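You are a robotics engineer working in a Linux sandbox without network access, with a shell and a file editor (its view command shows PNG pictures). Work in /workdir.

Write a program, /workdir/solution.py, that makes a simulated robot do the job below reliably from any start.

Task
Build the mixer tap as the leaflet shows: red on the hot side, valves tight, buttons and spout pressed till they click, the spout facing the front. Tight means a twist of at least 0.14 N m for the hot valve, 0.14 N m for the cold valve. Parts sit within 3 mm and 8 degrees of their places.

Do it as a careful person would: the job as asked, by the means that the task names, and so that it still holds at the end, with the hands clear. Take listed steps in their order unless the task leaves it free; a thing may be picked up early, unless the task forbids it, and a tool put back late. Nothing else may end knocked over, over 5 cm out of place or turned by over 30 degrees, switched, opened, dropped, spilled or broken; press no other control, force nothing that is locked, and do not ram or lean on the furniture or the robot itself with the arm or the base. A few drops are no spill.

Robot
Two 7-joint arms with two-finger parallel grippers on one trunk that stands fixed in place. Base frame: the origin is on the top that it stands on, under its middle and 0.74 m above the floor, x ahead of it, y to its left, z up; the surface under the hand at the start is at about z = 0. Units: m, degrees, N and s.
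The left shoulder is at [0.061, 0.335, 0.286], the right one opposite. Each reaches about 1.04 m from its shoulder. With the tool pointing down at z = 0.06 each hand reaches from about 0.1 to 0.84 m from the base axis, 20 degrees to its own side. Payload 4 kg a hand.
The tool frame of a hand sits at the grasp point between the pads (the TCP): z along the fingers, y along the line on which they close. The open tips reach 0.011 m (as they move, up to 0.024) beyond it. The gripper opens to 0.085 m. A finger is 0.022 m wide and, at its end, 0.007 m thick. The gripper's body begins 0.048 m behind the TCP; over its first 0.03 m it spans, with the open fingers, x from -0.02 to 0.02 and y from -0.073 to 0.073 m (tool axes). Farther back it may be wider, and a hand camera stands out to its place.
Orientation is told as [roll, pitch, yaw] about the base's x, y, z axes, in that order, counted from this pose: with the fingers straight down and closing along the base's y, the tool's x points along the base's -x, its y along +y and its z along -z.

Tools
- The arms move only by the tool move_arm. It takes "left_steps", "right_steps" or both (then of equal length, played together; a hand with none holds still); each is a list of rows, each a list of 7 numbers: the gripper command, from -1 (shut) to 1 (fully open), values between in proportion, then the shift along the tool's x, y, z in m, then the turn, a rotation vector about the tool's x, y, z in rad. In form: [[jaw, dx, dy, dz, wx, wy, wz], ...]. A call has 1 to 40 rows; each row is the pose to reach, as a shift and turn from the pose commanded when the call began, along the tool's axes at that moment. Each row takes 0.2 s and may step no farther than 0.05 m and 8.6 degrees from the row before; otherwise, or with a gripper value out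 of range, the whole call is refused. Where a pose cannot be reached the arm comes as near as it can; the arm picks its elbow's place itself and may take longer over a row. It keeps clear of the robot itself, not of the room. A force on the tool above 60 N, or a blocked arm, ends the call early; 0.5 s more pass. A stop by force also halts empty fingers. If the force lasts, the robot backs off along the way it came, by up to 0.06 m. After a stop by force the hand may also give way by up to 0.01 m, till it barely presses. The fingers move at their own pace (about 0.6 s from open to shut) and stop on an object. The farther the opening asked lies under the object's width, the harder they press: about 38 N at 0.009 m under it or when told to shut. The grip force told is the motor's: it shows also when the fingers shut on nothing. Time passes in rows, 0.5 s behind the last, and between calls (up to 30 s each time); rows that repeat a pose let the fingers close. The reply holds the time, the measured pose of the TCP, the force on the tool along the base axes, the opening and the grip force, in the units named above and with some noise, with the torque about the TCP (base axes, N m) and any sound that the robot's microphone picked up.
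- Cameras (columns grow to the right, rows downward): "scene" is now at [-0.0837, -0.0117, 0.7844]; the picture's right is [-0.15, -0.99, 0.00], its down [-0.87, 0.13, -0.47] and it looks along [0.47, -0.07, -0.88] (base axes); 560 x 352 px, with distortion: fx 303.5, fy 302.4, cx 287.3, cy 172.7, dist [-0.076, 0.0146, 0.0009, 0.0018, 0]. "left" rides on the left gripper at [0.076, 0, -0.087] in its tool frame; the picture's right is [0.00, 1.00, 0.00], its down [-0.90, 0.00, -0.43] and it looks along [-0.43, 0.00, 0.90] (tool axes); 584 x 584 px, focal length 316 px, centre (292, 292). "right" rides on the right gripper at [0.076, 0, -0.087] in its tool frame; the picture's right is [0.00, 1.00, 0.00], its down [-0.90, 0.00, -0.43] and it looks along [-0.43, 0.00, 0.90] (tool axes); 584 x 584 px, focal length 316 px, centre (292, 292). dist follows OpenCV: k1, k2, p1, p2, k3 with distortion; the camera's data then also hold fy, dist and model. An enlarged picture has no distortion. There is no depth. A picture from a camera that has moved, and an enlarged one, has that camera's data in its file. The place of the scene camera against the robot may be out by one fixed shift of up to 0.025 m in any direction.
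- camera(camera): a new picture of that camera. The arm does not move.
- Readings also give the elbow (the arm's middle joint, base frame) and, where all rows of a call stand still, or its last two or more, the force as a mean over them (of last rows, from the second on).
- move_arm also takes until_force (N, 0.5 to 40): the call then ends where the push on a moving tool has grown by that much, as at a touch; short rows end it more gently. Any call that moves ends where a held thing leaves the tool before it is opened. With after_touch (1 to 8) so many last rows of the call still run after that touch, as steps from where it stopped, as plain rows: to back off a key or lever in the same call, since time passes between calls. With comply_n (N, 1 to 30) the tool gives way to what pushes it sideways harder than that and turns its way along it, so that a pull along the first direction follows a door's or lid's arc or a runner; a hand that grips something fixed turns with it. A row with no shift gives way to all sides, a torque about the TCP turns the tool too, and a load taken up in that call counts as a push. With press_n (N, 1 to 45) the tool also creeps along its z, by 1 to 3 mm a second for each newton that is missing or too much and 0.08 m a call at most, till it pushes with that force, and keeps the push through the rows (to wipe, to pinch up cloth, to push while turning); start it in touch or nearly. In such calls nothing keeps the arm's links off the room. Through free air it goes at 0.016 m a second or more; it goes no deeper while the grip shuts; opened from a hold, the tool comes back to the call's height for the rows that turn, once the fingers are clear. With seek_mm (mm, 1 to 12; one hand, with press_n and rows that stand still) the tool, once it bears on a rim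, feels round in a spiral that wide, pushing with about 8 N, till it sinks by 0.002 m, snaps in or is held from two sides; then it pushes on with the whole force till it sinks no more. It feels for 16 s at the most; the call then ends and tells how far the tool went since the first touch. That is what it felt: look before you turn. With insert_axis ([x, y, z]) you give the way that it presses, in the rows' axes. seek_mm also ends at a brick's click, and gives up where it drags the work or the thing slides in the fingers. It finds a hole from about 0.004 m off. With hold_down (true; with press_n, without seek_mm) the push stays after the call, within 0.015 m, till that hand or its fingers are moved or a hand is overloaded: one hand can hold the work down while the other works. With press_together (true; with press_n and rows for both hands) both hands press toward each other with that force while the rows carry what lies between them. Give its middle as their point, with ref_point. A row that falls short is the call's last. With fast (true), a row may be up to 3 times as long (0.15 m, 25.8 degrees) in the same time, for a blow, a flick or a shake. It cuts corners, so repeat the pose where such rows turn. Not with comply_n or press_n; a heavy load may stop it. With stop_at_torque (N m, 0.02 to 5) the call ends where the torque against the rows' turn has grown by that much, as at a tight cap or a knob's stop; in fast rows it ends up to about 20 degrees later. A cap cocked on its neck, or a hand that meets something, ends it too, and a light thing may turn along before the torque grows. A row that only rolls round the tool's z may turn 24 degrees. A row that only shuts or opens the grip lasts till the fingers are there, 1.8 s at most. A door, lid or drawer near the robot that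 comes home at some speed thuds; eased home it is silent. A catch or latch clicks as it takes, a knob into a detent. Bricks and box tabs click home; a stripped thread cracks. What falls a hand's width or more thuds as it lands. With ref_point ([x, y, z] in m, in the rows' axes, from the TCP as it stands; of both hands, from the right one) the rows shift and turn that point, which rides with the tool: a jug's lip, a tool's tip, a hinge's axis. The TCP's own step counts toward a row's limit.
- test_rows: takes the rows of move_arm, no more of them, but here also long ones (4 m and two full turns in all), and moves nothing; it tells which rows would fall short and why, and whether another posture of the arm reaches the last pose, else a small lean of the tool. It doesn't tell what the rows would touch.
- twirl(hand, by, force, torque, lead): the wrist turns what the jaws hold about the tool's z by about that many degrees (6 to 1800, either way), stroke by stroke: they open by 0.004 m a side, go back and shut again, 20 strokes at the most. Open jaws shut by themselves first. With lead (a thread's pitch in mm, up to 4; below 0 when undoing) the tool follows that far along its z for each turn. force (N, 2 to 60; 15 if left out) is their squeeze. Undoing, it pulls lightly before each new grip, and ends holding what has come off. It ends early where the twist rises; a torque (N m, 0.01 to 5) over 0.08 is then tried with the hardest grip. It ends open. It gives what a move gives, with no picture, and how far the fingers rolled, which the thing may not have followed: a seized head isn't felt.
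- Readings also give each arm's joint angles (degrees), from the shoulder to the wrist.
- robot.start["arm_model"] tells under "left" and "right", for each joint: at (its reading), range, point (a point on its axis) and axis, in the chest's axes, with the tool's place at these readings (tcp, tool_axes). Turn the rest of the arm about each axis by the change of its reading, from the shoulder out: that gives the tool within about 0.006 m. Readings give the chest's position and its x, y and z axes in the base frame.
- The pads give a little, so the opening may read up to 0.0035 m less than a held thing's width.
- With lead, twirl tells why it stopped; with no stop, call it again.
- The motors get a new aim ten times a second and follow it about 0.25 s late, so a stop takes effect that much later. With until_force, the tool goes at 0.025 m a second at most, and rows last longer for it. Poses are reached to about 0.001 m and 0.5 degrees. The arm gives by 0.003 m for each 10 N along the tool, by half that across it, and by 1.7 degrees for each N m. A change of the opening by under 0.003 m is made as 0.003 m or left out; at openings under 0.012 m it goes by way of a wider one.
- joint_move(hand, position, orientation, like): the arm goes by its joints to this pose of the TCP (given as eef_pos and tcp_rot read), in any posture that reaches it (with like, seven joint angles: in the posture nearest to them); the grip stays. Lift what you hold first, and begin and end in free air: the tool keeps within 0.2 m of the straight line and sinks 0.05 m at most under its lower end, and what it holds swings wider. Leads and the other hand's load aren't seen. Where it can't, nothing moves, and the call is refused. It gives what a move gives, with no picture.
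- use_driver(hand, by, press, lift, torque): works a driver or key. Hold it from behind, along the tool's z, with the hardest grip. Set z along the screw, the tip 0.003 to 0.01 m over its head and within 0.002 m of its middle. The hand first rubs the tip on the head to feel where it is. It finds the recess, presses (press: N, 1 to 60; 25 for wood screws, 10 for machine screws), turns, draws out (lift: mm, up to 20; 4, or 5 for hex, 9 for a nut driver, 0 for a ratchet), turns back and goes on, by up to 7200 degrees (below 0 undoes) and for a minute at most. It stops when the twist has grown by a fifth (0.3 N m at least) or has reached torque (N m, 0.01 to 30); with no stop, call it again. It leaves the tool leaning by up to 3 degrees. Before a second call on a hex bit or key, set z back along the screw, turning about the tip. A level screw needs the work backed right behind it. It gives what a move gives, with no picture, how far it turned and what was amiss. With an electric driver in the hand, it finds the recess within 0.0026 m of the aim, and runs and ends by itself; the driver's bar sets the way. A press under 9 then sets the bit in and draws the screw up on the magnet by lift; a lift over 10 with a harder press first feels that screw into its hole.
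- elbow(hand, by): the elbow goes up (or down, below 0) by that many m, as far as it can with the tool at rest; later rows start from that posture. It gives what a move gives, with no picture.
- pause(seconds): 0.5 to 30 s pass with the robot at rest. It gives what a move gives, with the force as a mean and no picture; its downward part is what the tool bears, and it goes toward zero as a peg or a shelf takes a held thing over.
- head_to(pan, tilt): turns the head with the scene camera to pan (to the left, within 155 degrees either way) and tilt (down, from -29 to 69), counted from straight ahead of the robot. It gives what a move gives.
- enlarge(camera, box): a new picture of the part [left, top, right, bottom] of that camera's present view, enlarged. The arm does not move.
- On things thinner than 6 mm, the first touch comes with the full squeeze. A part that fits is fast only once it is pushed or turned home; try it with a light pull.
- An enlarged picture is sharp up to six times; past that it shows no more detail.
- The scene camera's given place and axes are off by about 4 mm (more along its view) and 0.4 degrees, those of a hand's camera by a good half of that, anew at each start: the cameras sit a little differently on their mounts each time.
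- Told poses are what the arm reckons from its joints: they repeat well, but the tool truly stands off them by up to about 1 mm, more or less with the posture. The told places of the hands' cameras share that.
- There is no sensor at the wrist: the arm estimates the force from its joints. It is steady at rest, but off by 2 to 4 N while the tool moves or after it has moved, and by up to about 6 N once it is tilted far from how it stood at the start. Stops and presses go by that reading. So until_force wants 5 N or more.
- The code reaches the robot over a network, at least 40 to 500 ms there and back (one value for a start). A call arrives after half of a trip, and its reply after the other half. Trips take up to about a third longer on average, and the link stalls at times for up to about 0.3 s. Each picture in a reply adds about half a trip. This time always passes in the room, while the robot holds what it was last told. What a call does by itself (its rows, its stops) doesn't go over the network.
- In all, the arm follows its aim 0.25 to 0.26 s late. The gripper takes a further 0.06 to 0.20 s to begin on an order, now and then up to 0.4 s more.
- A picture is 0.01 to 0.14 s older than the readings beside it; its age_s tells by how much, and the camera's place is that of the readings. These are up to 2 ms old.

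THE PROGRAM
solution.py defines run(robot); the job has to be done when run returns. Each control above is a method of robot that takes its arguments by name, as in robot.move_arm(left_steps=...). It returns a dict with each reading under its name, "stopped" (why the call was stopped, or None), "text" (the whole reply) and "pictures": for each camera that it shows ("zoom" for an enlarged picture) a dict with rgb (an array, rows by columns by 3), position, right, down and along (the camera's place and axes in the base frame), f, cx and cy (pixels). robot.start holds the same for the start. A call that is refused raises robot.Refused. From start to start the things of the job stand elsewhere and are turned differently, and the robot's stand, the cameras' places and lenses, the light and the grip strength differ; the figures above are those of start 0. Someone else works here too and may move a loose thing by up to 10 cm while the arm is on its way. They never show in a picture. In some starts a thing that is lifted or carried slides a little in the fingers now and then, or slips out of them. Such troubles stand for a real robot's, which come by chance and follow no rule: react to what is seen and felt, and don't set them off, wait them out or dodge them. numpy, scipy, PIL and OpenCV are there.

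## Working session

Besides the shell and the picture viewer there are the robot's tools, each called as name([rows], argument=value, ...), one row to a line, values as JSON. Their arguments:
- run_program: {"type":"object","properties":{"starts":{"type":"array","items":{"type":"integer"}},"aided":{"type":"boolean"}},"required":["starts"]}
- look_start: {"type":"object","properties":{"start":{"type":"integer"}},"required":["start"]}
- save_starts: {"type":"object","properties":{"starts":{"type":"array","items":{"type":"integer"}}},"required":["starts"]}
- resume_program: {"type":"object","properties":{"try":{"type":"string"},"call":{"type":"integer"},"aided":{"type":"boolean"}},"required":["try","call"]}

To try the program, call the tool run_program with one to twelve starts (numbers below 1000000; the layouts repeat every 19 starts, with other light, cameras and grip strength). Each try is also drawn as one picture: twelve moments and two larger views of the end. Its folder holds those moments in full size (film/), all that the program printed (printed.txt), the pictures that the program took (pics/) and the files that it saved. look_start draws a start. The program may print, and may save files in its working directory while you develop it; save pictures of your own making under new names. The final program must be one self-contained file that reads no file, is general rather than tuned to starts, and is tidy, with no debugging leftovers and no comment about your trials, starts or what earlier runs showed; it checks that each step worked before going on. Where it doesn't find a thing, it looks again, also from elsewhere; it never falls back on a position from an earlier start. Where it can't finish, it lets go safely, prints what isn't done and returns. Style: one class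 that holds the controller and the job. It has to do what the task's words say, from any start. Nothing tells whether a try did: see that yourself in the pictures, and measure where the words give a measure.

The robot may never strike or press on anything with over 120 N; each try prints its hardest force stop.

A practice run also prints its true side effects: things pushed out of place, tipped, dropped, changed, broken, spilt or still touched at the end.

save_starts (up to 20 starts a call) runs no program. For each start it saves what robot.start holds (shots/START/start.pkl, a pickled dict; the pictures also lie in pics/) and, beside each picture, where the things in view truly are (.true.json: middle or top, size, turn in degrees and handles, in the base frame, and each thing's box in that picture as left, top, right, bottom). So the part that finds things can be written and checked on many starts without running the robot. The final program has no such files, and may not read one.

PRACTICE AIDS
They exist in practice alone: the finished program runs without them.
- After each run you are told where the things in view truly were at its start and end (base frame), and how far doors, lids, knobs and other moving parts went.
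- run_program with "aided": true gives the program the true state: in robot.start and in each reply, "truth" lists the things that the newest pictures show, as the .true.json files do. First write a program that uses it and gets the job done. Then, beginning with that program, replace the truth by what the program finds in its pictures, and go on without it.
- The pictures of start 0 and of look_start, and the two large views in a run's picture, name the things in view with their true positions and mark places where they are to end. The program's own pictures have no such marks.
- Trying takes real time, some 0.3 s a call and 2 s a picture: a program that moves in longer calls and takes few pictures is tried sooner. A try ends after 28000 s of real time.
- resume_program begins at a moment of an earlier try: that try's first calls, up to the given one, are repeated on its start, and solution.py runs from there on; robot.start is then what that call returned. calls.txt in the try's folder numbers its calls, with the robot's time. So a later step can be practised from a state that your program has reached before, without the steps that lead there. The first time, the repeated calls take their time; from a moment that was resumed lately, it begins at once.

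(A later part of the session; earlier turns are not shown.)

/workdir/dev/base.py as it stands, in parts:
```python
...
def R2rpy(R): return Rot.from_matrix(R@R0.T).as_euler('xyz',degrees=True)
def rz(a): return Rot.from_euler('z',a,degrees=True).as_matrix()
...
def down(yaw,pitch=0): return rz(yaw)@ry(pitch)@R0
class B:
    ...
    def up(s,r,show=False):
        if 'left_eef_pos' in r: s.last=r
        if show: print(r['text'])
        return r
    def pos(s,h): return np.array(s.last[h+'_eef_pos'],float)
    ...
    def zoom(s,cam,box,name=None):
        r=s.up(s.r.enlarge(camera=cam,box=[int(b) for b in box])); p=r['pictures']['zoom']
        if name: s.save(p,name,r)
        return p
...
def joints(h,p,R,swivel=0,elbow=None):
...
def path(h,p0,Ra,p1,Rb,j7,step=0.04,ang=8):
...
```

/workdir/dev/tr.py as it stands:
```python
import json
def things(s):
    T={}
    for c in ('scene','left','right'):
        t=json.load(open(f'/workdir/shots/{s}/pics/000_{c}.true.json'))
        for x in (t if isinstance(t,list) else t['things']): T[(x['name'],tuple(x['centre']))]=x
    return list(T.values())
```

```bash
cd /workdir && head -c 1500 runs/006_start8/calls.txt; echo; cut -c1-230 runs/006_start8/printed.txt | head -60; cut -c1-230 runs/006_start12/printed.txt | head -40; ls runs/006_start8/pics | head
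```

```text
1 3.5 s joint_move
2 7.3 s joint_move
3 10.9 s move_arm
4 11.2 s enlarge
5 16.4 s move_arm
6 18.0 s move_arm
7 18.3 s enlarge
8 20.3 s move_arm
9 20.6 s enlarge
10 24.5 s move_arm
11 24.8 s enlarge
12 27.2 s move_arm
13 28.6 s move_arm
14 30.4 s move_arm
15 31.6 s move_arm
16 33.5 s move_arm
17 35.9 s move_arm
18 36.2 s enlarge
19 38.2 s move_arm
20 40.1 s move_arm
21 43.9 s move_arm
22 45.5 s move_arm
23 46.9 s move_arm
24 47.2 s enlarge
25 49.4 s move_arm
26 49.7 s enlarge
27 52.0 s move_arm
28 52.3 s enlarge
29 55.2 s move_arm
30 55.5 s enlarge
31 58.8 s move_arm
32 60.4 s move_arm
33 60.7 s camera
34 63.1 s move_arm
35 64.3 s move_arm
36 66.2 s move_arm
37 68.3 s move_arm
38 70.3 s move_arm
39 70.6 s camera
40 82.1 s joint_move
41 84.6 s move_arm
42 85.8 s move_arm
43 86.1 s camera
44 86.6 s enlarge
45 88.1 s head_to
46 88.4 s camera
47 88.9 s enlarge
48 92.8 s move_arm
49 95.3 s move_arm
50 97.7 s move_arm
51 100.0 s move_arm
52 101.2 s move_arm
53 101.5 s camera

home left t 3.5 [0.4003, 0.3799, 0.2998] [-0.3, 0.1, 89.9] F [0.3, -3.5, 0.2] M [0.53, -0.04, 0.07] op 0.0852 0.1 stop None J [-9.1, 5.8, -0.4, 101.7, -0.1, 72.2, 98.8]
home right t 7.3 [0.4, -0.3004, 0.2998] [-0.2, 0.1, -90.1] F [0.6, 1.8, 0.7] M [-0.15, 0.27, 0.03] op 0.0852 0.0 stop None J [2.8, 5.9, -2.1, 101.7, 0.1, 72.6, 85.0]
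CAL right [ 0.46  0.48  0.81  4.18 -2.24 -5.52  0.85  0.72 -0.03 -0.47] 0.8597857611485674
ring at r 31.6 [0.4691, -0.0235, 0.0349] [0.0, 0.0, -90.4] F [0.2, -0.2, 1.0] op 0.068 0.1 J [39, 46, 3, 92, -3, 42, 56]
ring grip r 33.5 [0.4691, -0.0235, 0.0351] [0.0, 0.0, -90.4] F [-0.2, -0.4, 1.3] op 0.0476 35.2 J [39, 46, 3, 92, -3, 42, 56]
ring up r 35.9 [0.4686, -0.0246, 0.1656] [0.0, 0.0, -90.4] F [1.2, 0.9, -0.8] op 0.0476 34.3 J [39, 34, 4, 86, -3, 60, 55]
ring over r 40.1 [0.3156, 0.0908, 0.1114] [0.1, 0.0, -89.9] F [-0.2, -0.9, 0.8] op 0.0476 34.9 J [60, 37, 3, 93, -2, 50, 33]
ring down r 43.9 [0.3156, 0.091, 0.0711] [-0.2, 0.1, -89.9] F [-0.5, 1.4, 6.0] op 0.0476 34.5 J [60, 40, 2, 95, -2, 44, 33]
   miss mm [-0.2  0.3 -0. ]
   TRUE [('spout ring', [0.315, 0.089, 0.055], 83.0, 0), ('tap body', [0.315, 0.09, 0.045], -90.0, 0)]
spout at r 64.3 [0.4068, 0.1406, 0.0381] [0.4, 49.9, -89.7] F [-0.2, 1.1, -2.0] op 0.0416 0.1 J [-1, 72, -57, 111, -32, -10, 108]
grip r 66.2 [0.4072, 0.1402, 0.0374] [-0.4, 50.3, -90.5] F [-1.3, 0.4, -1.0] op 0.0196 35.0 J [-2, 73, -57, 111, -32, -10, 108]
up r 70.3 [0.4065, 0.141, 0.2787] [0.1, 50.0, -89.8] F [-1.9, 0.8, -3.5] op 0.0196 35.0 J [3, 32, -46, 103, -39, 26, 84]
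[{'name': 'spout', 'centre': [0.449, 0.138, 0.271], 'size': [0.027, 0.114, 0.19], 'yaw': 133.0, 'tilt': 90, 'foot_top_z': [0.257, 0.285]}]
jm r 82.1 [0.3157, 0.0834, 0.2905] [0.1, -40.2, 90.2] F [-1.2, -1.0, -2.9] op 0.0196 35.0 J [38, 10, -2, 114, -50, 40, -95]
   like [ 40.  10.   0. 114. -50.  40. -95.] dq [  37.  -22.   46.   11.  -11.   15. -179.] dt 11.8
over r 85.8 [0.3164, 0.0831, 0.1857] [0.2, -40.3, 89.6] F [-1.8, 0.9, -3.4] op 0.0196 34.6 J [34, 22, -7, 123, -77, 28, -62]
   TRUE [('spout ring', [0.315, 0.089, 0.055], 83.0, 0), ('spout', [0.273, 0.091, 0.189], -90.0, 1), ('tap body', [0.315, 0.09, 0.045], -90.0, 0)]
down r 92.8 [0.3153, 0.0826, 0.1492] [0.1, -39.9, 90.2] F [1.4, 0.7, -2.0] op 0.0196 35.5 J [33, 27, -9, 125, -89, 26, -48]
      ["stopped in row 14 (right hand): the force on the tool changed by as much as was asked; the commanded pose now lies on the row's line, as far along as "]
   miss mm [ -0.5  -0.4 -21. ]
press r 95.3 [0.3155, 0.0827, 0.1488] [-0.1, -40.2, 90.4] F [-0.6, -1.9, 6.9] op 0.0196 34.9 J [32, 27, -9, 126, -90, 26, -46]
   miss mm [ -0.3  -0.3 -21.4]
press r 97.7 [0.3154, 0.0815, 0.1479] [-0.1, -40.7, 90.4] F [-4.2, -8.2, 16.4] op 0.0196 34.6 J [32, 27, -10, 126, -92, 26, -44]
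      ['heard: snap']
   miss mm [ -0.4  -1.5 -22.3]
   TRUE [('spout ring', [0.315, 0.09, 0.055], 83.0, 0), ('spout', [0.272, 0.09, 0.151], -89.0, 0), ('tap body', [0.315, 0.09, 0.045], -90.0, 0)]
home left t 2.7 [0.3997, 0.3804, 0.2995] [-0.2, 0.1, 90.2] F [0.5, -0.5, -1.4] M [0.06, -0.01, 0.15] op 0.0851 0.1 stop None J [-10.7, 5.9, -2.2, 101.8, 0.1, 72.1, 98.4]
home right t 8.0 [0.4002, -0.3003, 0.2994] [-0.1, -0.2, -90.1] F [-1.8, 0.6, -0.1] M [-0.07, -0.27, -0.08] op 0.0851 0.1 stop None J [8.3, 5.7, 3.7, 102.0, -0.2, 72.4, 85.3]
CAL right [-3.58 -1.09  0.38  3.41  5.24  1.31  0.3   0.59  0.02 -0.29] 0.8644999619946129
ring at r 29.6 [0.4478, -0.233, 0.0348] [0.2, 0.1, -90.3] F [-0.4, -0.2, -0.2] op 0.0679 0.0 J [21, 37, 10, 116, -13, 28, 88]
ring grip r 31.2 [0.4474, -0.2331, 0.0345] [0.1, 0.1, -90.3] F [0.5, 0.4, 0.3] op 0.0476 38.3 J [21, 37, 10, 116, -13, 28, 88]
ring up r 33.5 [0.4463, -0.2327, 0.1654] [0.1, 0.2, -90.2] F [-1.3, 0.4, -0.7] op 0.0476 36.9 J [25, 22, 15, 108, -7, 50, 83]
ring over r 38.4 [0.2656, -0.059, 0.1118] [0.3, 0.2, -90.0] F [-1.6, 0.0, -1.3] op 0.0476 37.3 J [58, 22, 7, 123, -5, 35, 42]
ring down r 42.4 [0.2645, -0.0597, 0.0702] [-0.2, 0.3, -90.0] F [0.0, 0.1, 0.0] op 0.0476 37.9 J [56, 27, 5, 125, -6, 27, 44]
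      ["stopped in row 15 (right hand): the force on the tool changed by as much as was asked; the commanded pose now lies on the row's line, as far along as "]
   miss mm [-0.8 -0.3 -0.9]
   TRUE [('spout ring', [0.264, -0.061, 0.055], -175.0, 0), ('tap body', [0.265, -0.06, 0.045], -90.0, 0)]
spout at r 59.7 [0.3562, -0.0099, 0.0376] [0.1, 50.0, -89.8] F [2.4, 3.3, 0.4] op 0.0416 0.1 J [40, 56, 34, 134, -106, 78, 175]
grip r 60.9 [0.3564, -0.0099, 0.0376] [0.2, 50.0, -89.8] F [3.0, 3.9, 0.3] op 0.0196 37.6 J [40, 56, 34, 133, -106, 78, 175]
up r 64.5 [0.3561, -0.0098, 0.2778] [-0.2, 49.9, -90.5] F [1.4, 4.8, -2.7] op 0.0196 38.0 J [55, 14, 47, 125, -72, 64, 126]
[{'name': 'spout', 'centre': [0.399, -0.013, 0.269], 'size': [0.027, 0.114, 0.19], 'yaw': 22.0, 'tilt': 90, 'foot_top_z': [0.256, 0.283]}]
Traceback (most recent call last):
  File "solution.py", line 314, in run
    jm(b,h,p+[0.0,0,0.12],R); exact(b,h,p+[0,0,0.015],R,step=0.02); brief(b,h,'over'); b.pic(h,'spouto'); shot(b,h,O+[0,0,0.1],0.05,'spoutoz'); tell(b,'',O-[0.04,0,0])
    ~~^^^^^^^^^^^^^^^^^^^^^^
  File "solution.py", line 285, in jm
    b.up(b.r.joint_move(hand=h,position=[float(x) for x in p],orientation=[float(x) for x in R2rpy(R)],like=[float(x) for x in q])); brief(b,h,'jm'); print('   like',q.round(),'dq',(q-q0).round(),'dt',round(b.last['clock']-t,1))
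         ~~~~~~~~~~~~~~^^^^^^^^^^^^^^^^^^^^^^^^^^^^^^^^^^^^^^^^^^^^^^^^^^^^^^^^^^^^^^^^^^^^^^^^^^^^^^^^^^^^^^^^^^^^^^^^^^^^^^^^^^^
Refused: it found no way there; nothing moved
000_left.json
000_left.png
000_right.json
000_right.png
000_scene.json
000_scene.png
005_zoom.json
005_zoom.png
009_zoom.json
009_zoom.png
```

```bash
cd /workdir && cut -c1-260 runs/006_start6/printed.txt | sed -n '14,75p' | grep -v "^   TRUE \[\]" | cut -c1-200
```

```text
valve down l 64.7 [0.3157, 0.1156, 0.1048] [-0.4, 0.1, -179.7] F [-0.9, -2.3, 0.9] op 0.0278 41.7 J [51, 22, 14, 124, -9, 34, -31]
      ["stopped in row 11 (left hand): the force on the tool changed by as much as was asked; the commanded pose now lies on the row's line, as far along as t"]
   miss mm [ 0.3 -0.9  1.3]
twirl l 128.1 [0.3153, 0.1155, 0.1005] [0.3, 0.1, -89.8] F [-0.9, -0.7, 0.1] op 0.0411 0.1 J [-7, 47, -73, 123, 57, 57, 171]
      ['fingers rolled: 990.0', 'strokes: 6']
   TRUE [('fibre washer', [0.315, 0.116, 0.068], -90.0, 0), ('hot valve', [0.315, 0.116, 0.088], 1.0, 0)]
twirl l 152.4 [0.3147, 0.116, 0.1001] [0.0, -0.1, 3.9] F [-1.4, 0.2, 0.0] op 0.0411 0.2 J [3, 33, -51, 123, 40, 42, 96]
      ['fingers rolled: 71.0', 'strokes: 3', 'stopped: the twist at the wrist rose to the torque asked for']
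   TRUE [('fibre washer', [0.315, 0.116, 0.068], -90.0, 0), ('hot valve', [0.315, 0.116, 0.088], -85.0, 0)]
[-0.14, -0.23, -0.37]
turn l 155.7 [0.3148, 0.116, 0.1001] [0.0, -0.1, 2.7] F [-1.8, -0.3, -0.6] op 0.0278 41.6 J [3, 33, -51, 123, 40, 42, 96]
[-0.05, -0.31, -0.11]
   TRUE [('fibre washer', [0.315, 0.116, 0.068], -90.0, 0), ('hot valve', [0.315, 0.116, 0.088], -86.0, 0)]
turn l 157.6 [0.3148, 0.116, 0.1001] [0.0, -0.1, 1.2] F [-1.4, 0.3, 0.0] op 0.0278 42.0 J [3, 33, -52, 123, 40, 42, 98]
[-0.17, -0.19, -0.13]
   TRUE [('fibre washer', [0.315, 0.116, 0.068], -90.0, 0), ('hot valve', [0.315, 0.116, 0.088], -88.0, 0)]
turn l 159.5 [0.3148, 0.116, 0.1001] [0.0, -0.1, -0.2] F [-1.4, -0.5, 0.3] op 0.0278 42.0 J [2, 33, -52, 123, 40, 42, 99]
[-0.05, -0.13, -0.13]
   TRUE [('fibre washer', [0.315, 0.116, 0.068], -90.0, 0), ('hot valve', [0.315, 0.116, 0.088], -89.0, 0)]
turn l 161.3 [0.315, 0.116, 0.1001] [0.0, -0.2, -1.5] F [-0.5, -0.3, 0.6] op 0.0278 41.9 J [2, 34, -52, 123, 41, 42, 100]
[-0.12, -0.07, 0.0]
   TRUE [('fibre washer', [0.315, 0.116, 0.068], -90.0, 0), ('hot valve', [0.315, 0.116, 0.088], -89.0, 0)]
turn l 163.2 [0.3149, 0.116, 0.1001] [0.0, -0.2, -3.0] F [-0.5, -0.4, -0.4] op 0.0278 41.6 J [2, 34, -53, 123, 41, 42, 101]
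[-0.11, 0.11, -0.04]
   TRUE [('fibre washer', [0.315, 0.116, 0.068], -90.0, 0), ('hot valve', [0.315, 0.116, 0.088], -89.0, 0)]
turn l 165.1 [0.315, 0.116, 0.1001] [0.0, -0.2, -4.4] F [0.7, 1.1, -0.4] op 0.0278 41.5 J [2, 34, -53, 123, 41, 43, 102]
[-0.32, 0.22, -0.02]
   TRUE [('fibre washer', [0.315, 0.116, 0.068], -90.0, 0), ('hot valve', [0.315, 0.116, 0.088], -89.0, 0)]
turn l 167.0 [0.315, 0.1161, 0.1001] [0.0, -0.2, -6.0] F [0.4, -0.2, 0.5] op 0.0278 41.8 J [2, 34, -54, 123, 42, 43, 103]
[-0.14, 0.27, -0.05]
   TRUE [('fibre washer', [0.315, 0.116, 0.068], -90.0, 0), ('hot valve', [0.315, 0.116, 0.088], -89.0, 0)]
turn l 168.8 [0.3152, 0.116, 0.1001] [0.0, -0.2, -7.5] F [0.8, 0.1, 0.9] op 0.0278 41.8 J [1, 34, -54, 123, 42, 43, 104]
[-0.22, 0.27, 0.1]
   TRUE [('fibre washer', [0.315, 0.116, 0.068], -90.0, 0), ('hot valve', [0.315, 0.116, 0.088], -89.0, 0)]
turn l 170.7 [0.3152, 0.116, 0.1001] [0.0, -0.2, -11.1] F [-1.4, -0.2, -0.1] op 0.0278 41.9 J [1, 35, -55, 123, 43, 43, 107]
[-0.21, 0.02, 0.33]
   TRUE [('fibre washer', [0.315, 0.116, 0.068], -90.0, 0), ('hot valve', [0.315, 0.116, 0.088], -89.0, 0)]
turn l 172.6 [0.3156, 0.1159, 0.1002] [-0.1, -0.2, -14.8] F [-0.2, -1.2, 1.2] op 0.0281 41.4 J [0, 35, -56, 123, 44, 44, 110]
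[-0.12, 0.11, 0.45]
   TRUE [('fibre washer', [0.315, 0.116, 0.068], -90.0, 0), ('hot valve', [0.315, 0.116, 0.088], -89.0, 0)]
turn l 174.4 [0.3147, 0.1161, 0.1] [0.0, -0.2, -18.9] F [-0.9, -1.8, 1.4] op 0.0285 41.7 J [0, 36, -57, 123, 44, 44, 113]
[0.16, 0.03, 0.35]
   TRUE [('fibre washer', [0.315, 0.116, 0.068], -90.0, 0), ('hot valve', [0.315, 0.116, 0.088], -89.0, 0)]
turn l 176.3 [0.3149, 0.1161, 0.1] [0.0, -0.2, -23.0] F [-1.4, -2.7, -0.5] op 0.0289 41.4 J [-1, 36, -58, 123, 45, 45, 116]
[0.3, -0.07, 0.36]
   TRUE [('fibre washer', [0.315, 0.116, 0.068], -90.0, 0), ('hot valve', [0.315, 0.116, 0.088], -89.0, 0)]
turn l 178.1 [0.315, 0.1161, 0.1] [0.0, -0.2, -27.3] F [-1.1, -3.0, 0.4] op 0.0289 42.4 J [-2, 37, -59, 123, 46, 46, 120]
[0.34, -0.07, 0.3]
   TRUE [('fibre washer', [0.315, 0.116, 0.068], -90.0, 0), ('hot valve', [0.315, 0.116, 0.088], -89.0, 0)]
turn l 180.0 [0.3149, 0.1161, 0.1] [0.0, -0.2, -31.6] F [-2.2, 0.5, 1.1] op 0.0289 42.3 J [-2, 38, -60, 123, 47, 46, 123]
[-0.06, -0.13, 0.19]
   TRUE [('fibre washer', [0.315, 0.116, 0.068], -90.0, 0), ('hot valve', [0.315, 0.116, 0.088], -89.0, 0)]
turn l 181.9 [0.3152, 0.116, 0.1] [0.0, -0.3, -35.7] F [-2.0, -0.7, 0.6] op 0.0289 41.6 J [-3, 38, -61, 123, 48, 47, 126]
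[-0.17, -0.27, 0.08]
   TRUE [('fibre washer', [0.315, 0.116, 0.068], -90.0, 0), ('hot valve', [0.315, 0.116, 0.088], -89.0, 0)]
turn l 183.8 [0.3148, 0.1163, 0.1] [0.0, -0.2, -40.0] F [-0.7, -0.3, 1.4] op 0.0285 42.0 J [-3, 39, -62, 123, 49, 48, 130]
[0.02, 0.02, -0.06]
   TRUE [('fibre washer', [0.315, 0.116, 0.068], -90.0, 0), ('hot valve', [0.315, 0.116, 0.088], -89.0, 0)]
```

```bash
cd /workdir && python3 - <<'E'
import re
for s in (11,):
    L=open(f'runs/006_start{s}/printed.txt').read().split('\n')
    for i,l in enumerate(L):
        if l.startswith(('twirl','turn')): print(l[:75],'|',L[i+1][:60],'|',(L[i+2] if 'TRUE' in L[i+2] else L[i+3])[-14:])
E
grep -h -A2 "^twirl" runs/005_start*/printed.txt | cut -c1-200 | head -40
```

```text
twirl l 120.2 [0.3139, 0.1161, 0.1007] [0.5, 0.6, -90.7] F [0.2, -0.5, -0.2 |       ['fingers rolled: 990.0', 'strokes: 6'] | 88], -1.0, 0)]
twirl l 143.9 [0.3137, 0.1157, 0.1005] [0.4, -0.4, 2.6] F [0.6, -0.9, 0.9]  |       ['fingers rolled: 71.0', 'strokes: 3', 'stopped: the t | 8], -83.0, 0)]
turn l 146.6 [0.3137, 0.1157, 0.1005] [0.4, -0.4, 1.5] F [1.1, -0.5, -0.1]  | [0.45, 0.28, 0.12] | 8], -84.0, 0)]
turn l 148.0 [0.3137, 0.1158, 0.1005] [0.4, -0.4, -0.1] F [0.3, -0.6, 0.2]  | [0.44, 0.29, 0.06] | 8], -86.0, 0)]
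turn l 149.4 [0.3137, 0.1158, 0.1005] [0.4, -0.4, -1.6] F [0.6, 0.3, -0.8]  | [0.34, 0.19, 0.05] | 8], -88.0, 0)]
turn l 150.8 [0.3137, 0.1158, 0.1005] [0.4, -0.4, -3.1] F [-0.1, -0.5, -0.5 | [0.41, 0.13, -0.06] | 8], -89.0, 0)]
turn l 152.2 [0.3138, 0.1158, 0.1005] [0.4, -0.4, -4.4] F [0.5, 0.0, 0.3] o | [0.3, 0.28, 0.04] | 8], -90.0, 0)]
turn l 153.7 [0.3139, 0.1158, 0.1005] [0.4, -0.4, -5.9] F [-0.7, -0.4, 0.2] | [0.4, 0.02, 0.07] | 8], -90.0, 0)]
turn l 155.1 [0.314, 0.1158, 0.1005] [0.3, -0.4, -7.4] F [-1.0, -1.1, -0.2] | [0.48, -0.21, -0.01] | 8], -90.0, 0)]
turn l 156.5 [0.3141, 0.1158, 0.1005] [0.3, -0.5, -8.7] F [-0.7, -1.0, -1.1 | [0.56, -0.03, 0.19] | 8], -90.0, 0)]
turn l 158.0 [0.3143, 0.1156, 0.1005] [0.6, -0.3, -12.6] F [-1.0, 0.0, -0.9 | [0.25, -0.13, 0.32] | 8], -90.0, 0)]
turn l 159.4 [0.3139, 0.1157, 0.1005] [0.5, -0.4, -16.5] F [-1.1, -0.9, 0.3 | [0.33, -0.24, 0.43] | 8], -90.0, 0)]
turn l 160.9 [0.3142, 0.1157, 0.1005] [0.4, -0.5, -20.4] F [0.4, -1.8, 0.2] | [0.47, 0.05, 0.34] | 8], -90.0, 0)]
turn l 162.4 [0.3142, 0.1156, 0.1005] [0.6, -0.2, -25.1] F [0.5, 0.4, 1.0]  | [0.25, 0.29, 0.25] | 8], -90.0, 0)]
turn l 163.8 [0.3143, 0.1156, 0.1005] [0.5, -0.2, -28.7] F [-0.2, 0.0, 0.8] | [0.33, 0.1, 0.22] | 8], -90.0, 0)]
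turn l 165.2 [0.3145, 0.1155, 0.1005] [0.5, -0.3, -33.0] F [1.4, 0.6, -0.1] | [0.34, -0.21, 0.16] | 8], -90.0, 0)]
turn l 166.6 [0.3141, 0.1156, 0.1005] [0.7, 0.0, -37.1] F [0.7, 0.4, -0.6]  | [0.26, 0.16, 0.09] | 8], -90.0, 0)]
turn l 168.1 [0.314, 0.1158, 0.1005] [0.6, -0.1, -41.0] F [-0.3, -0.1, 0.1] | [0.39, -0.01, 0.07] | 8], -90.0, 0)]
twirl l 121.0 [0.314, 0.1167, 0.1012] [0.5, 0.5, -89.7] F [-1.0, -1.0, -0.1] op 0.0416 0.2 J [-7, 47, -74, 123, 58, 58, 169]
      ['fingers rolled: 990.0', 'strokes: 6']
   TRUE [('fibre washer', [0.314, 0.116, 0.068], -90.0, 0), ('hot valve', [0.314, 0.116, 0.088], 0.0, 0)]
--
twirl l 134.5 [0.3141, 0.1656, 0.1004] [1.0, -0.1, -90.0] F [1.6, 0.2, -1.3] op 0.0412 0.1 J [-17, 45, -76, 129, 59, 55, 173]
      ['fingers rolled: 990.0', 'strokes: 6']
   TRUE [('fibre washer', [0.314, 0.166, 0.068], -90.0, 0), ('hot valve', [0.314, 0.166, 0.088], 0.0, 0)]
--
twirl l 124.9 [0.3147, 0.0155, 0.0997] [-0.8, -0.4, -90.3] F [0.1, 0.0, 1.1] op 0.0417 0.0 J [9, 50, -67, 110, 54, 60, 170]
      ['fingers rolled: 990.0', 'strokes: 6']
   TRUE [('fibre washer', [0.315, 0.016, 0.068], -90.0, 0), ('hot valve', [0.315, 0.016, 0.088], 0.0, 0)]
```

```bash
cd /workdir && python3 -c "
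import sys; sys.path.insert(0,'dev')
from tr import *
import numpy as np
for s in range(19):
    T=things(s)
    O=np.array([x for x in T if x['name']=='tap body'][0]['centre'])*[1,1,0]
    print(s,O[:2],[( (np.array(x['centre'])-O).round(3).tolist(),x['size'],x['yaw'],x['tilt']) for x in T if 'leaflet' in x['name']], [(np.array(x['centre'])-O).round(3)[:2].tolist() for x in T if 'button' in x['name']], set(x['name'] for x in T)-{'tap body','tap leaflet','tap parts board','spout','spout ring','hot button','cold button','hot valve','cold valve','fibre washer','valve cover','cross handle'})
"; ls runs/002_start0 | head -50
```

```text
0 [ 0.265 -0.01 ] [([0.335, -0.018, 0.133], [0.42, 0.193, 0.265], -90.0, 0)] [[0.14, 0.229], [0.14, -0.26]] set()
1 [ 0.265 -0.01 ] [([0.331, -0.067, 0.133], [0.42, 0.193, 0.265], -91.0, 0)] [[0.14, 0.26], [0.123, -0.272]] set()
2 [0.315 0.09 ] [([0.319, -0.063, 0.133], [0.42, 0.193, 0.265], -92.0, 0)] [[0.14, 0.26], [0.121, -0.265]] set()
3 [0.315 0.09 ] [([0.313, 0.004, 0.133], [0.42, 0.193, 0.265], -91.0, 0)] [[0.128, 0.233], [0.127, -0.223]] set()
4 [ 0.265 -0.01 ] [([0.331, 0.056, 0.133], [0.42, 0.193, 0.265], -91.0, 0)] [[0.154, 0.242], [0.138, -0.271]] set()
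5 [0.315 0.04 ] [([0.326, -0.008, 0.133], [0.42, 0.193, 0.265], -87.0, 0)] [[0.14, 0.26], [0.14, -0.26]] set()
6 [0.315 0.04 ] [([0.313, -0.004, 0.133], [0.42, 0.193, 0.265], -91.0, 0)] [[0.148, 0.226], [0.131, -0.239]] set()
7 [0.315 0.09 ] [([0.315, 0.07, 0.133], [0.42, 0.193, 0.265], -92.0, 0)] [[0.154, 0.22], [0.145, -0.231]] set()
8 [0.315 0.09 ] [([0.316, 0.027, 0.133], [0.42, 0.193, 0.265], -91.0, 0)] [[0.138, 0.238], [0.148, -0.233]] set()
9 [ 0.315 -0.06 ] [([0.325, 0.0, 0.133], [0.42, 0.193, 0.265], -90.0, 0)] [[0.145, 0.253], [0.159, -0.237]] set()
10 [ 0.265 -0.01 ] [([0.325, -0.039, 0.133], [0.42, 0.193, 0.265], -91.0, 0)] [[0.14, 0.227], [0.132, -0.262]] set()
11 [0.315 0.04 ] [([0.31, 0.042, 0.133], [0.42, 0.193, 0.265], -89.0, 0)] [[0.134, 0.226], [0.142, -0.237]] set()
12 [ 0.265 -0.06 ] [([0.335, 0.016, 0.133], [0.42, 0.193, 0.265], -91.0, 0)] [[0.133, 0.24], [0.14, -0.26]] set()
13 [0.315 0.04 ] [([0.326, -0.03, 0.133], [0.42, 0.193, 0.265], -90.0, 0)] [[0.14, 0.26], [0.14, -0.26]] set()
14 [0.315 0.04 ] [([0.307, 0.012, 0.133], [0.42, 0.193, 0.265], -89.0, 0)] [[0.136, 0.236], [0.154, -0.251]] set()
15 [0.315 0.09 ] [([0.331, -0.088, 0.133], [0.42, 0.193, 0.265], -88.0, 0)] [[0.14, 0.26], [0.123, -0.227]] set()
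16 [ 0.265 -0.01 ] [([0.32, -0.048, 0.133], [0.42, 0.193, 0.265], -93.0, 0)] [[0.14, 0.26], [0.14, -0.26]] set()
17 [0.315 0.04 ] [([0.313, 0.052, 0.133], [0.42, 0.193, 0.265], -87.0, 0)] [[0.127, 0.228], [0.12, -0.261]] set()
18 [ 0.265 -0.01 ] [([0.326, -0.086, 0.133], [0.42, 0.193, 0.265], -87.0, 0)] [[0.14, 0.26], [0.14, -0.26]] set()
calls.txt
film
film.png
l_body_hot.json
l_body_hot.png
l_body_hotz.json
l_body_hotz.png
l_body_mid.json
l_body_mid.png
l_body_midz.json
l_body_midz.png
l_button.json
l_button.png
l_buttonz.json
l_buttonz.png
l_cover.json
l_cover.png
l_coverz.json
l_coverz.png
l_handle.json
l_handle.png
l_handlez.json
l_handlez.png
l_spout.json
l_spout.png
l_spoutz.json
l_spoutz.png
l_valve.json
l_valve.png
l_valvez.json
l_valvez.png
l_washer.json
l_washer.png
l_washerz.json
l_washerz.png
leaf.json
leaf.png
leaf00.json
leaf00.png
leaf01.json
leaf01.png
leaf10.json
leaf10.png
leaf11.json
leaf11.png
leaf20.json
leaf20.png
leaf21.json
leaf21.png
pics
```

```bash
cd /workdir && cat > dev/k0.py <<'E'
exec(open('dev/base.py').read())
S=np.array([0.06,0.33,0.285])
def fk(h,q):
    q=np.atleast_2d(q); m=np.array([1,1 if h=='left' else -1,1.])
    U=Rot.from_euler('ZYZ',q[:,:3]*[-1,1,1],degrees=True).as_matrix(); F=U@Rot.from_euler('y',q[:,3:4],degrees=True).as_matrix(); T=F@Rot.from_euler('ZYZ',q[:,4:]+[0,0,180],degrees=True).as_matrix()
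    E=S+.4208*U[:,:,2]; W=E+.3143*F[:,:,2]; P=W+.3095*T[:,:,2]
    return E*m,W*m,P*m,T*m[:,None]*m
R=down(90,-40); O=np.array([0.265,-0.06,0]); p=O+[0,0,0.078+0.083+0.12]-R[:,2]*0.012
q0=np.array([55,14,47,125,-72,64,126.]); q1=joints('right',p,R); print(q1.round())
E,W,P,T=fk('right',q0+np.linspace(0,1,7)[:,None]*(q1-q0)); print(P.round(3),E.round(3),W.round(3),T[:,:,0].round(2),sep='\n')
E
python3 dev/k0.py
```

```text
[ 17.  -6.   0. 130. -49.  54. -78.]
[[ 0.345 -0.015  0.275]
 [ 0.329 -0.023  0.28 ]
 [ 0.313 -0.031  0.285]
 [ 0.299 -0.039  0.289]
 [ 0.286 -0.048  0.292]
 [ 0.274 -0.058  0.292]
 [ 0.265 -0.068  0.29 ]]
[[ 0.118 -0.247  0.693]
 [ 0.111 -0.272  0.699]
 [ 0.099 -0.294  0.702]
 [ 0.083 -0.313  0.705]
 [ 0.063 -0.328  0.706]
 [ 0.041 -0.338  0.705]
 [ 0.016 -0.344  0.703]]
[[ 0.345 -0.251  0.476]
 [ 0.338 -0.258  0.481]
 [ 0.328 -0.263  0.489]
 [ 0.315 -0.267  0.498]
 [ 0.3   -0.269  0.508]
 [ 0.283 -0.269  0.518]
 [ 0.265 -0.267  0.527]]
[[ 0.01  0.65  0.76]
 [ 0.53  0.56  0.63]
 [ 0.89  0.33  0.32]
 [ 1.    0.01 -0.07]
 [ 0.85 -0.34 -0.41]
 [ 0.48 -0.63 -0.61]
 [-0.   -0.77 -0.64]]
```

```bash
cd /workdir && tail -4 runs/006_start12/calls.txt && cat > dev/e6.py <<'E'
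def run(robot):
    b=B(robot); h='right'; b.jaw[h]=-1
    p0,Ra=b.pos(h),b.R(h); q0=np.array(b.last['right_joint angles']); print(q0)
    O=np.array([0.265,-0.06,0])
    def jm(tag,p,R,q):
        t=b.last['clock']
        kw={} if q is None else dict(like=[float(x) for x in q])
        try: b.up(robot.joint_move(hand=h,position=[float(x) for x in p],orientation=[float(x) for x in R2rpy(R)],**kw))
        except robot.Refused as e: print(tag,'REFUSED',e); return False
        print(tag,'ok',round(b.last['clock']-t,1),np.round(q) if q is not None else None,b.last['right_joint angles'],b.pos(h)-p,b.last['stopped']); return True
    R=down(90,-40); p=O+[0,0,0.078+0.083+0.12]-R[:,2]*0.012
    for tag,pp,RR,sw in (('same',p,R,0),('sw+20',p,R,20),('sw-20',p,R,-20),('x+3',p+[0.03,0,0],R,0),('x+6',p+[0.06,0,0],R,0),('z-6',p-[0,0,0.06],R,0),('half',p+[0.04,0,0],R@rz(90),0),('3/4',p,R@rz(45),0),('pickR',p,Ra,0)):
        if jm(tag,pp,RR,joints(h,pp,RR,sw)):
            if not jm('  back',p0,Ra,q0): break
    jm('free',p,R,None)
    for pan,tilt in ((0,69),):
        b.up(robot.head_to(pan=pan,tilt=tilt)); b.zoom('scene',[0,0,560,352],'full')
E
cat dev/base.py dev/e6.py > solution.py
```

```text
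37 60.9 s move_arm
38 62.7 s move_arm
39 64.5 s move_arm
40 64.6 s camera
```

resume_program(try="006_start12", call=40, aided=true)

```text
start 12: the program ran to its end; ended at 114 s after 14 calls; force stops 0; side effects: tap spout is still touched; picture: runs/007_start12/film.png
truly, at the start (base frame, m): fibre washer middle [0.24, 0.125, 0.023], turned -90.0 degrees; valve cover middle [0.283, 0.209, 0.036], turned -176.0 degrees; cross handle middle [0.395, 0.267, 0.021], turned 45.0 degrees; fibre washer middle [0.24, -0.245, 0.023], turned -90.0 degrees; valve cover middle [0.174, -0.311, 0.03], turned -25.0 degrees; cross handle middle [0.42, -0.389, 0.021], turned -94.0 degrees; spout ring middle [0.446, -0.234, 0.019], turned -175.0 degrees; hot valve middle [0.315, 0.125, 0.046], turned -90.0 degrees; hot button middle [0.398, 0.18, 0.018], turned 100.0 degrees; cold valve middle [0.315, -0.245, 0.046], turned -90.0 degrees; cold button middle [0.405, -0.32, 0.018], turned -90.0 degrees; spout middle [0.4, -0.013, 0.03], turned 20.0 degrees; tap leaflet middle [0.6, -0.044, 0.133], turned -91.0 degrees; tap parts board middle [0.325, -0.06, 0.014], turned -90.0 degrees; tap body middle [0.265, -0.06, 0.045], turned -90.0 degrees
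truly, at the end (base frame, m): fibre washer middle [0.24, 0.125, 0.023], turned -90.0 degrees; valve cover middle [0.283, 0.209, 0.036], turned -176.0 degrees; cross handle middle [0.395, 0.267, 0.021], turned 45.0 degrees; fibre washer middle [0.24, -0.245, 0.023], turned -90.0 degrees; valve cover middle [0.174, -0.311, 0.03], turned -25.0 degrees; cross handle middle [0.42, -0.389, 0.021], turned -94.0 degrees; spout ring middle [0.264, -0.061, 0.055], turned -175.0 degrees; hot valve middle [0.315, 0.125, 0.046], turned -90.0 degrees; hot button middle [0.398, 0.18, 0.018], turned 100.0 degrees; cold valve middle [0.315, -0.245, 0.046], turned -90.0 degrees; cold button middle [0.405, -0.32, 0.018], turned -90.0 degrees; spout middle [0.221, -0.059, 0.293], turned -90.0 degrees; tap body middle [0.265, -0.06, 0.045], turned -90.0 degrees; tap parts board middle [0.325, -0.06, 0.014], turned -90.0 degrees; tap leaflet middle [0.6, -0.044, 0.133], turned -91.0 degrees
[ 54.6  13.8  46.8 124.6 -71.9  64.3 125.9]
same REFUSED it found no way there; nothing moved
sw+20 REFUSED it found no way there; nothing moved
sw-20 ok 14.5 [-56. -15. -59. 130. -58.  70. -64.] [-54.2, -11.6, -58.9, 128.9, -55.8, 67.2, -66.4] [0.0002     0.00021345 0.00040747] None
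  back ok 14.2 [ 55.  14.  47. 125. -72.  64. 126.] [50.7, 12.6, 41.3, 124.6, -71.1, 61.8, 124.7] [-0.0006 -0.0001  0.0002] None
x+3 REFUSED it found no way there; nothing moved
x+6 REFUSED it found no way there; nothing moved
z-6 REFUSED it found no way there; nothing moved
half REFUSED it found no way there; nothing moved
3/4 REFUSED it found no way there; nothing moved
pickR ok 3.2 [  7.  -3.   0. 136. -62.  59. 123.] [8.2, -3.3, 1.3, 136.7, -62.0, 59.0, 122.6] [ 1.00000000e-04 -5.86548684e-04  1.07466683e-04] None
  back ok 2.9 [ 55.  14.  47. 125. -72.  64. 126.] [51.4, 12.9, 42.4, 124.6, -71.4, 62.4, 125.0] [-0.0003 -0.0003 -0.0004] None
free ok 13.3 None [-23.1, -6.7, -35.2, 129.6, -52.4, 58.9, -72.6] [ 3.00000000e-04  1.34513162e-05 -2.92533317e-04] None
```

```bash
cd /workdir && cat > dev/e7.py <<'E'
S=np.array([0.06,0.33,0.285])
def fk(h,q):
    q=np.atleast_2d(q); m=np.array([1,1 if h=='left' else -1,1.])
    U=Rot.from_euler('ZYZ',q[:,:3]*[-1,1,1],degrees=True).as_matrix(); F=U@Rot.from_euler('y',q[:,3:4],degrees=True).as_matrix(); T=F@Rot.from_euler('ZYZ',q[:,4:]+[0,0,180],degrees=True).as_matrix()
    E=S+.4208*U[:,:,2]; W=E+.3143*F[:,:,2]; P=W+.3095*T[:,:,2]
    return (P*m)[0],(T*m[:,None]*m)[0]
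def run(robot):
    b=B(robot); h='right'; b.jaw[h]=-1
    p0,Ra=b.pos(h),b.R(h); q0=np.array(b.last['right_joint angles']); print(q0)
    def jm(tag,q):
        t=b.last['clock']; p,R=fk(h,q); qq=np.array(b.last['right_joint angles'])
        try: b.up(robot.joint_move(hand=h,position=[float(x) for x in p],orientation=[float(x) for x in R2rpy(R)],like=[float(x) for x in q]))
        except robot.Refused as e: print(tag,'REFUSED',np.round(q),e); return False
        print(tag,'ok',round(b.last['clock']-t,1),'dq',np.round(abs(q-qq).max()),np.round(q),b.last['right_joint angles']); return True
    q1=np.array([17,-6,0,130,-49,54,-78.])
    for k in range(1,7): jm(k,q0+(q1-q0)*k/6)
    jm('back half',(q0+q1)/2); jm('back',q0); jm('half',(q0+q1)/2); jm('rest',q1); jm('all back',q0); jm('all',q1)
    b.up(robot.head_to(pan=0,tilt=69)); b.zoom('scene',[0,0,560,352],'full')
E
cat dev/base.py dev/e7.py > solution.py
```

```text
(no output)
```

resume_program(try="006_start12", call=40, aided=true)

```text
start 12: the program ran to its end; ended at 106 s after 14 calls; force stops 0; side effects: tap spout is still touched; picture: runs/008_start12/film.png
truly, at the start (base frame, m): fibre washer middle [0.24, 0.125, 0.023], turned -90.0 degrees; valve cover middle [0.283, 0.209, 0.036], turned -176.0 degrees; cross handle middle [0.395, 0.267, 0.021], turned 45.0 degrees; fibre washer middle [0.24, -0.245, 0.023], turned -90.0 degrees; valve cover middle [0.174, -0.311, 0.03], turned -25.0 degrees; cross handle middle [0.42, -0.389, 0.021], turned -94.0 degrees; spout ring middle [0.446, -0.234, 0.019], turned -175.0 degrees; hot valve middle [0.315, 0.125, 0.046], turned -90.0 degrees; hot button middle [0.398, 0.18, 0.018], turned 100.0 degrees; cold valve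 middle [0.315, -0.245, 0.046], turned -90.0 degrees; cold button middle [0.405, -0.32, 0.018], turned -90.0 degrees; spout middle [0.4, -0.013, 0.03], turned 20.0 degrees; tap leaflet middle [0.6, -0.044, 0.133], turned -91.0 degrees; tap parts board middle [0.325, -0.06, 0.014], turned -90.0 degrees; tap body middle [0.265, -0.06, 0.045], turned -90.0 degrees
truly, at the end (base frame, m): fibre washer middle [0.24, 0.125, 0.023], turned -90.0 degrees; valve cover middle [0.283, 0.209, 0.036], turned -176.0 degrees; cross handle middle [0.395, 0.267, 0.021], turned 45.0 degrees; fibre washer middle [0.24, -0.245, 0.023], turned -90.0 degrees; valve cover middle [0.174, -0.311, 0.03], turned -25.0 degrees; cross handle middle [0.42, -0.389, 0.021], turned -94.0 degrees; spout ring middle [0.264, -0.061, 0.055], turned -175.0 degrees; hot valve middle [0.315, 0.125, 0.046], turned -90.0 degrees; hot button middle [0.398, 0.18, 0.018], turned 100.0 degrees; cold valve middle [0.315, -0.245, 0.046], turned -90.0 degrees; cold button middle [0.405, -0.32, 0.018], turned -90.0 degrees; spout middle [0.224, -0.06, 0.292], turned -90.0 degrees; tap body middle [0.265, -0.06, 0.045], turned -90.0 degrees; tap parts board middle [0.325, -0.06, 0.014], turned -90.0 degrees; tap leaflet middle [0.6, -0.044, 0.133], turned -91.0 degrees
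[ 54.6  13.8  46.8 124.6 -71.9  64.3 125.9]
1 ok 2.6 dq 34.0 [ 48.  10.  39. 126. -68.  63.  92.] [46.0, 9.1, 36.6, 126.8, -67.5, 61.7, 92.1]
2 ok 2.5 dq 34.0 [ 42.   7.  31. 126. -64.  61.  58.] [43.0, 6.1, 32.1, 127.5, -63.8, 60.3, 57.9]
3 ok 2.4 dq 34.0 [ 36.   4.  23. 127. -60.  59.  24.] [38.3, 3.3, 26.4, 128.3, -60.6, 59.2, 24.8]
4 ok 2.5 dq 35.0 [ 30.   1.  16. 128. -57.  57. -10.] [38.9, 0.0, 25.6, 129.3, -56.7, 57.5, -9.0]
5 ok 2.5 dq 35.0 [ 23.  -3.   8. 129. -53.  56. -44.] [24.7, -2.9, 9.4, 129.4, -52.5, 55.8, -44.0]
6 ok 2.5 dq 34.0 [ 17.  -6.   0. 130. -49.  54. -78.] [16.4, -5.9, -0.1, 130.2, -49.3, 54.0, -77.3]
back half ok 5.9 dq 101.0 [ 36.   4.  23. 127. -60.  59.  24.] [34.1, 3.2, 21.8, 128.2, -60.2, 58.8, 24.2]
back ok 5.9 dq 102.0 [ 55.  14.  47. 125. -72.  64. 126.] [51.4, 11.5, 42.2, 125.9, -70.5, 61.8, 125.0]
half ok 6.0 dq 101.0 [ 36.   4.  23. 127. -60.  59.  24.] [40.8, 3.3, 29.2, 128.3, -60.4, 59.6, 24.8]
rest ok 5.9 dq 103.0 [ 17.  -6.   0. 130. -49.  54. -78.] [17.0, -6.0, 0.2, 130.3, -49.1, 53.8, -77.5]
all back REFUSED [ 55.  14.  47. 125. -72.  64. 126.] it found no way there; nothing moved
all ok 0.8 dq 0.0 [ 17.  -6.   0. 130. -49.  54. -78.] [17.0, -6.0, 0.2, 130.3, -49.1, 53.9, -77.5]
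```

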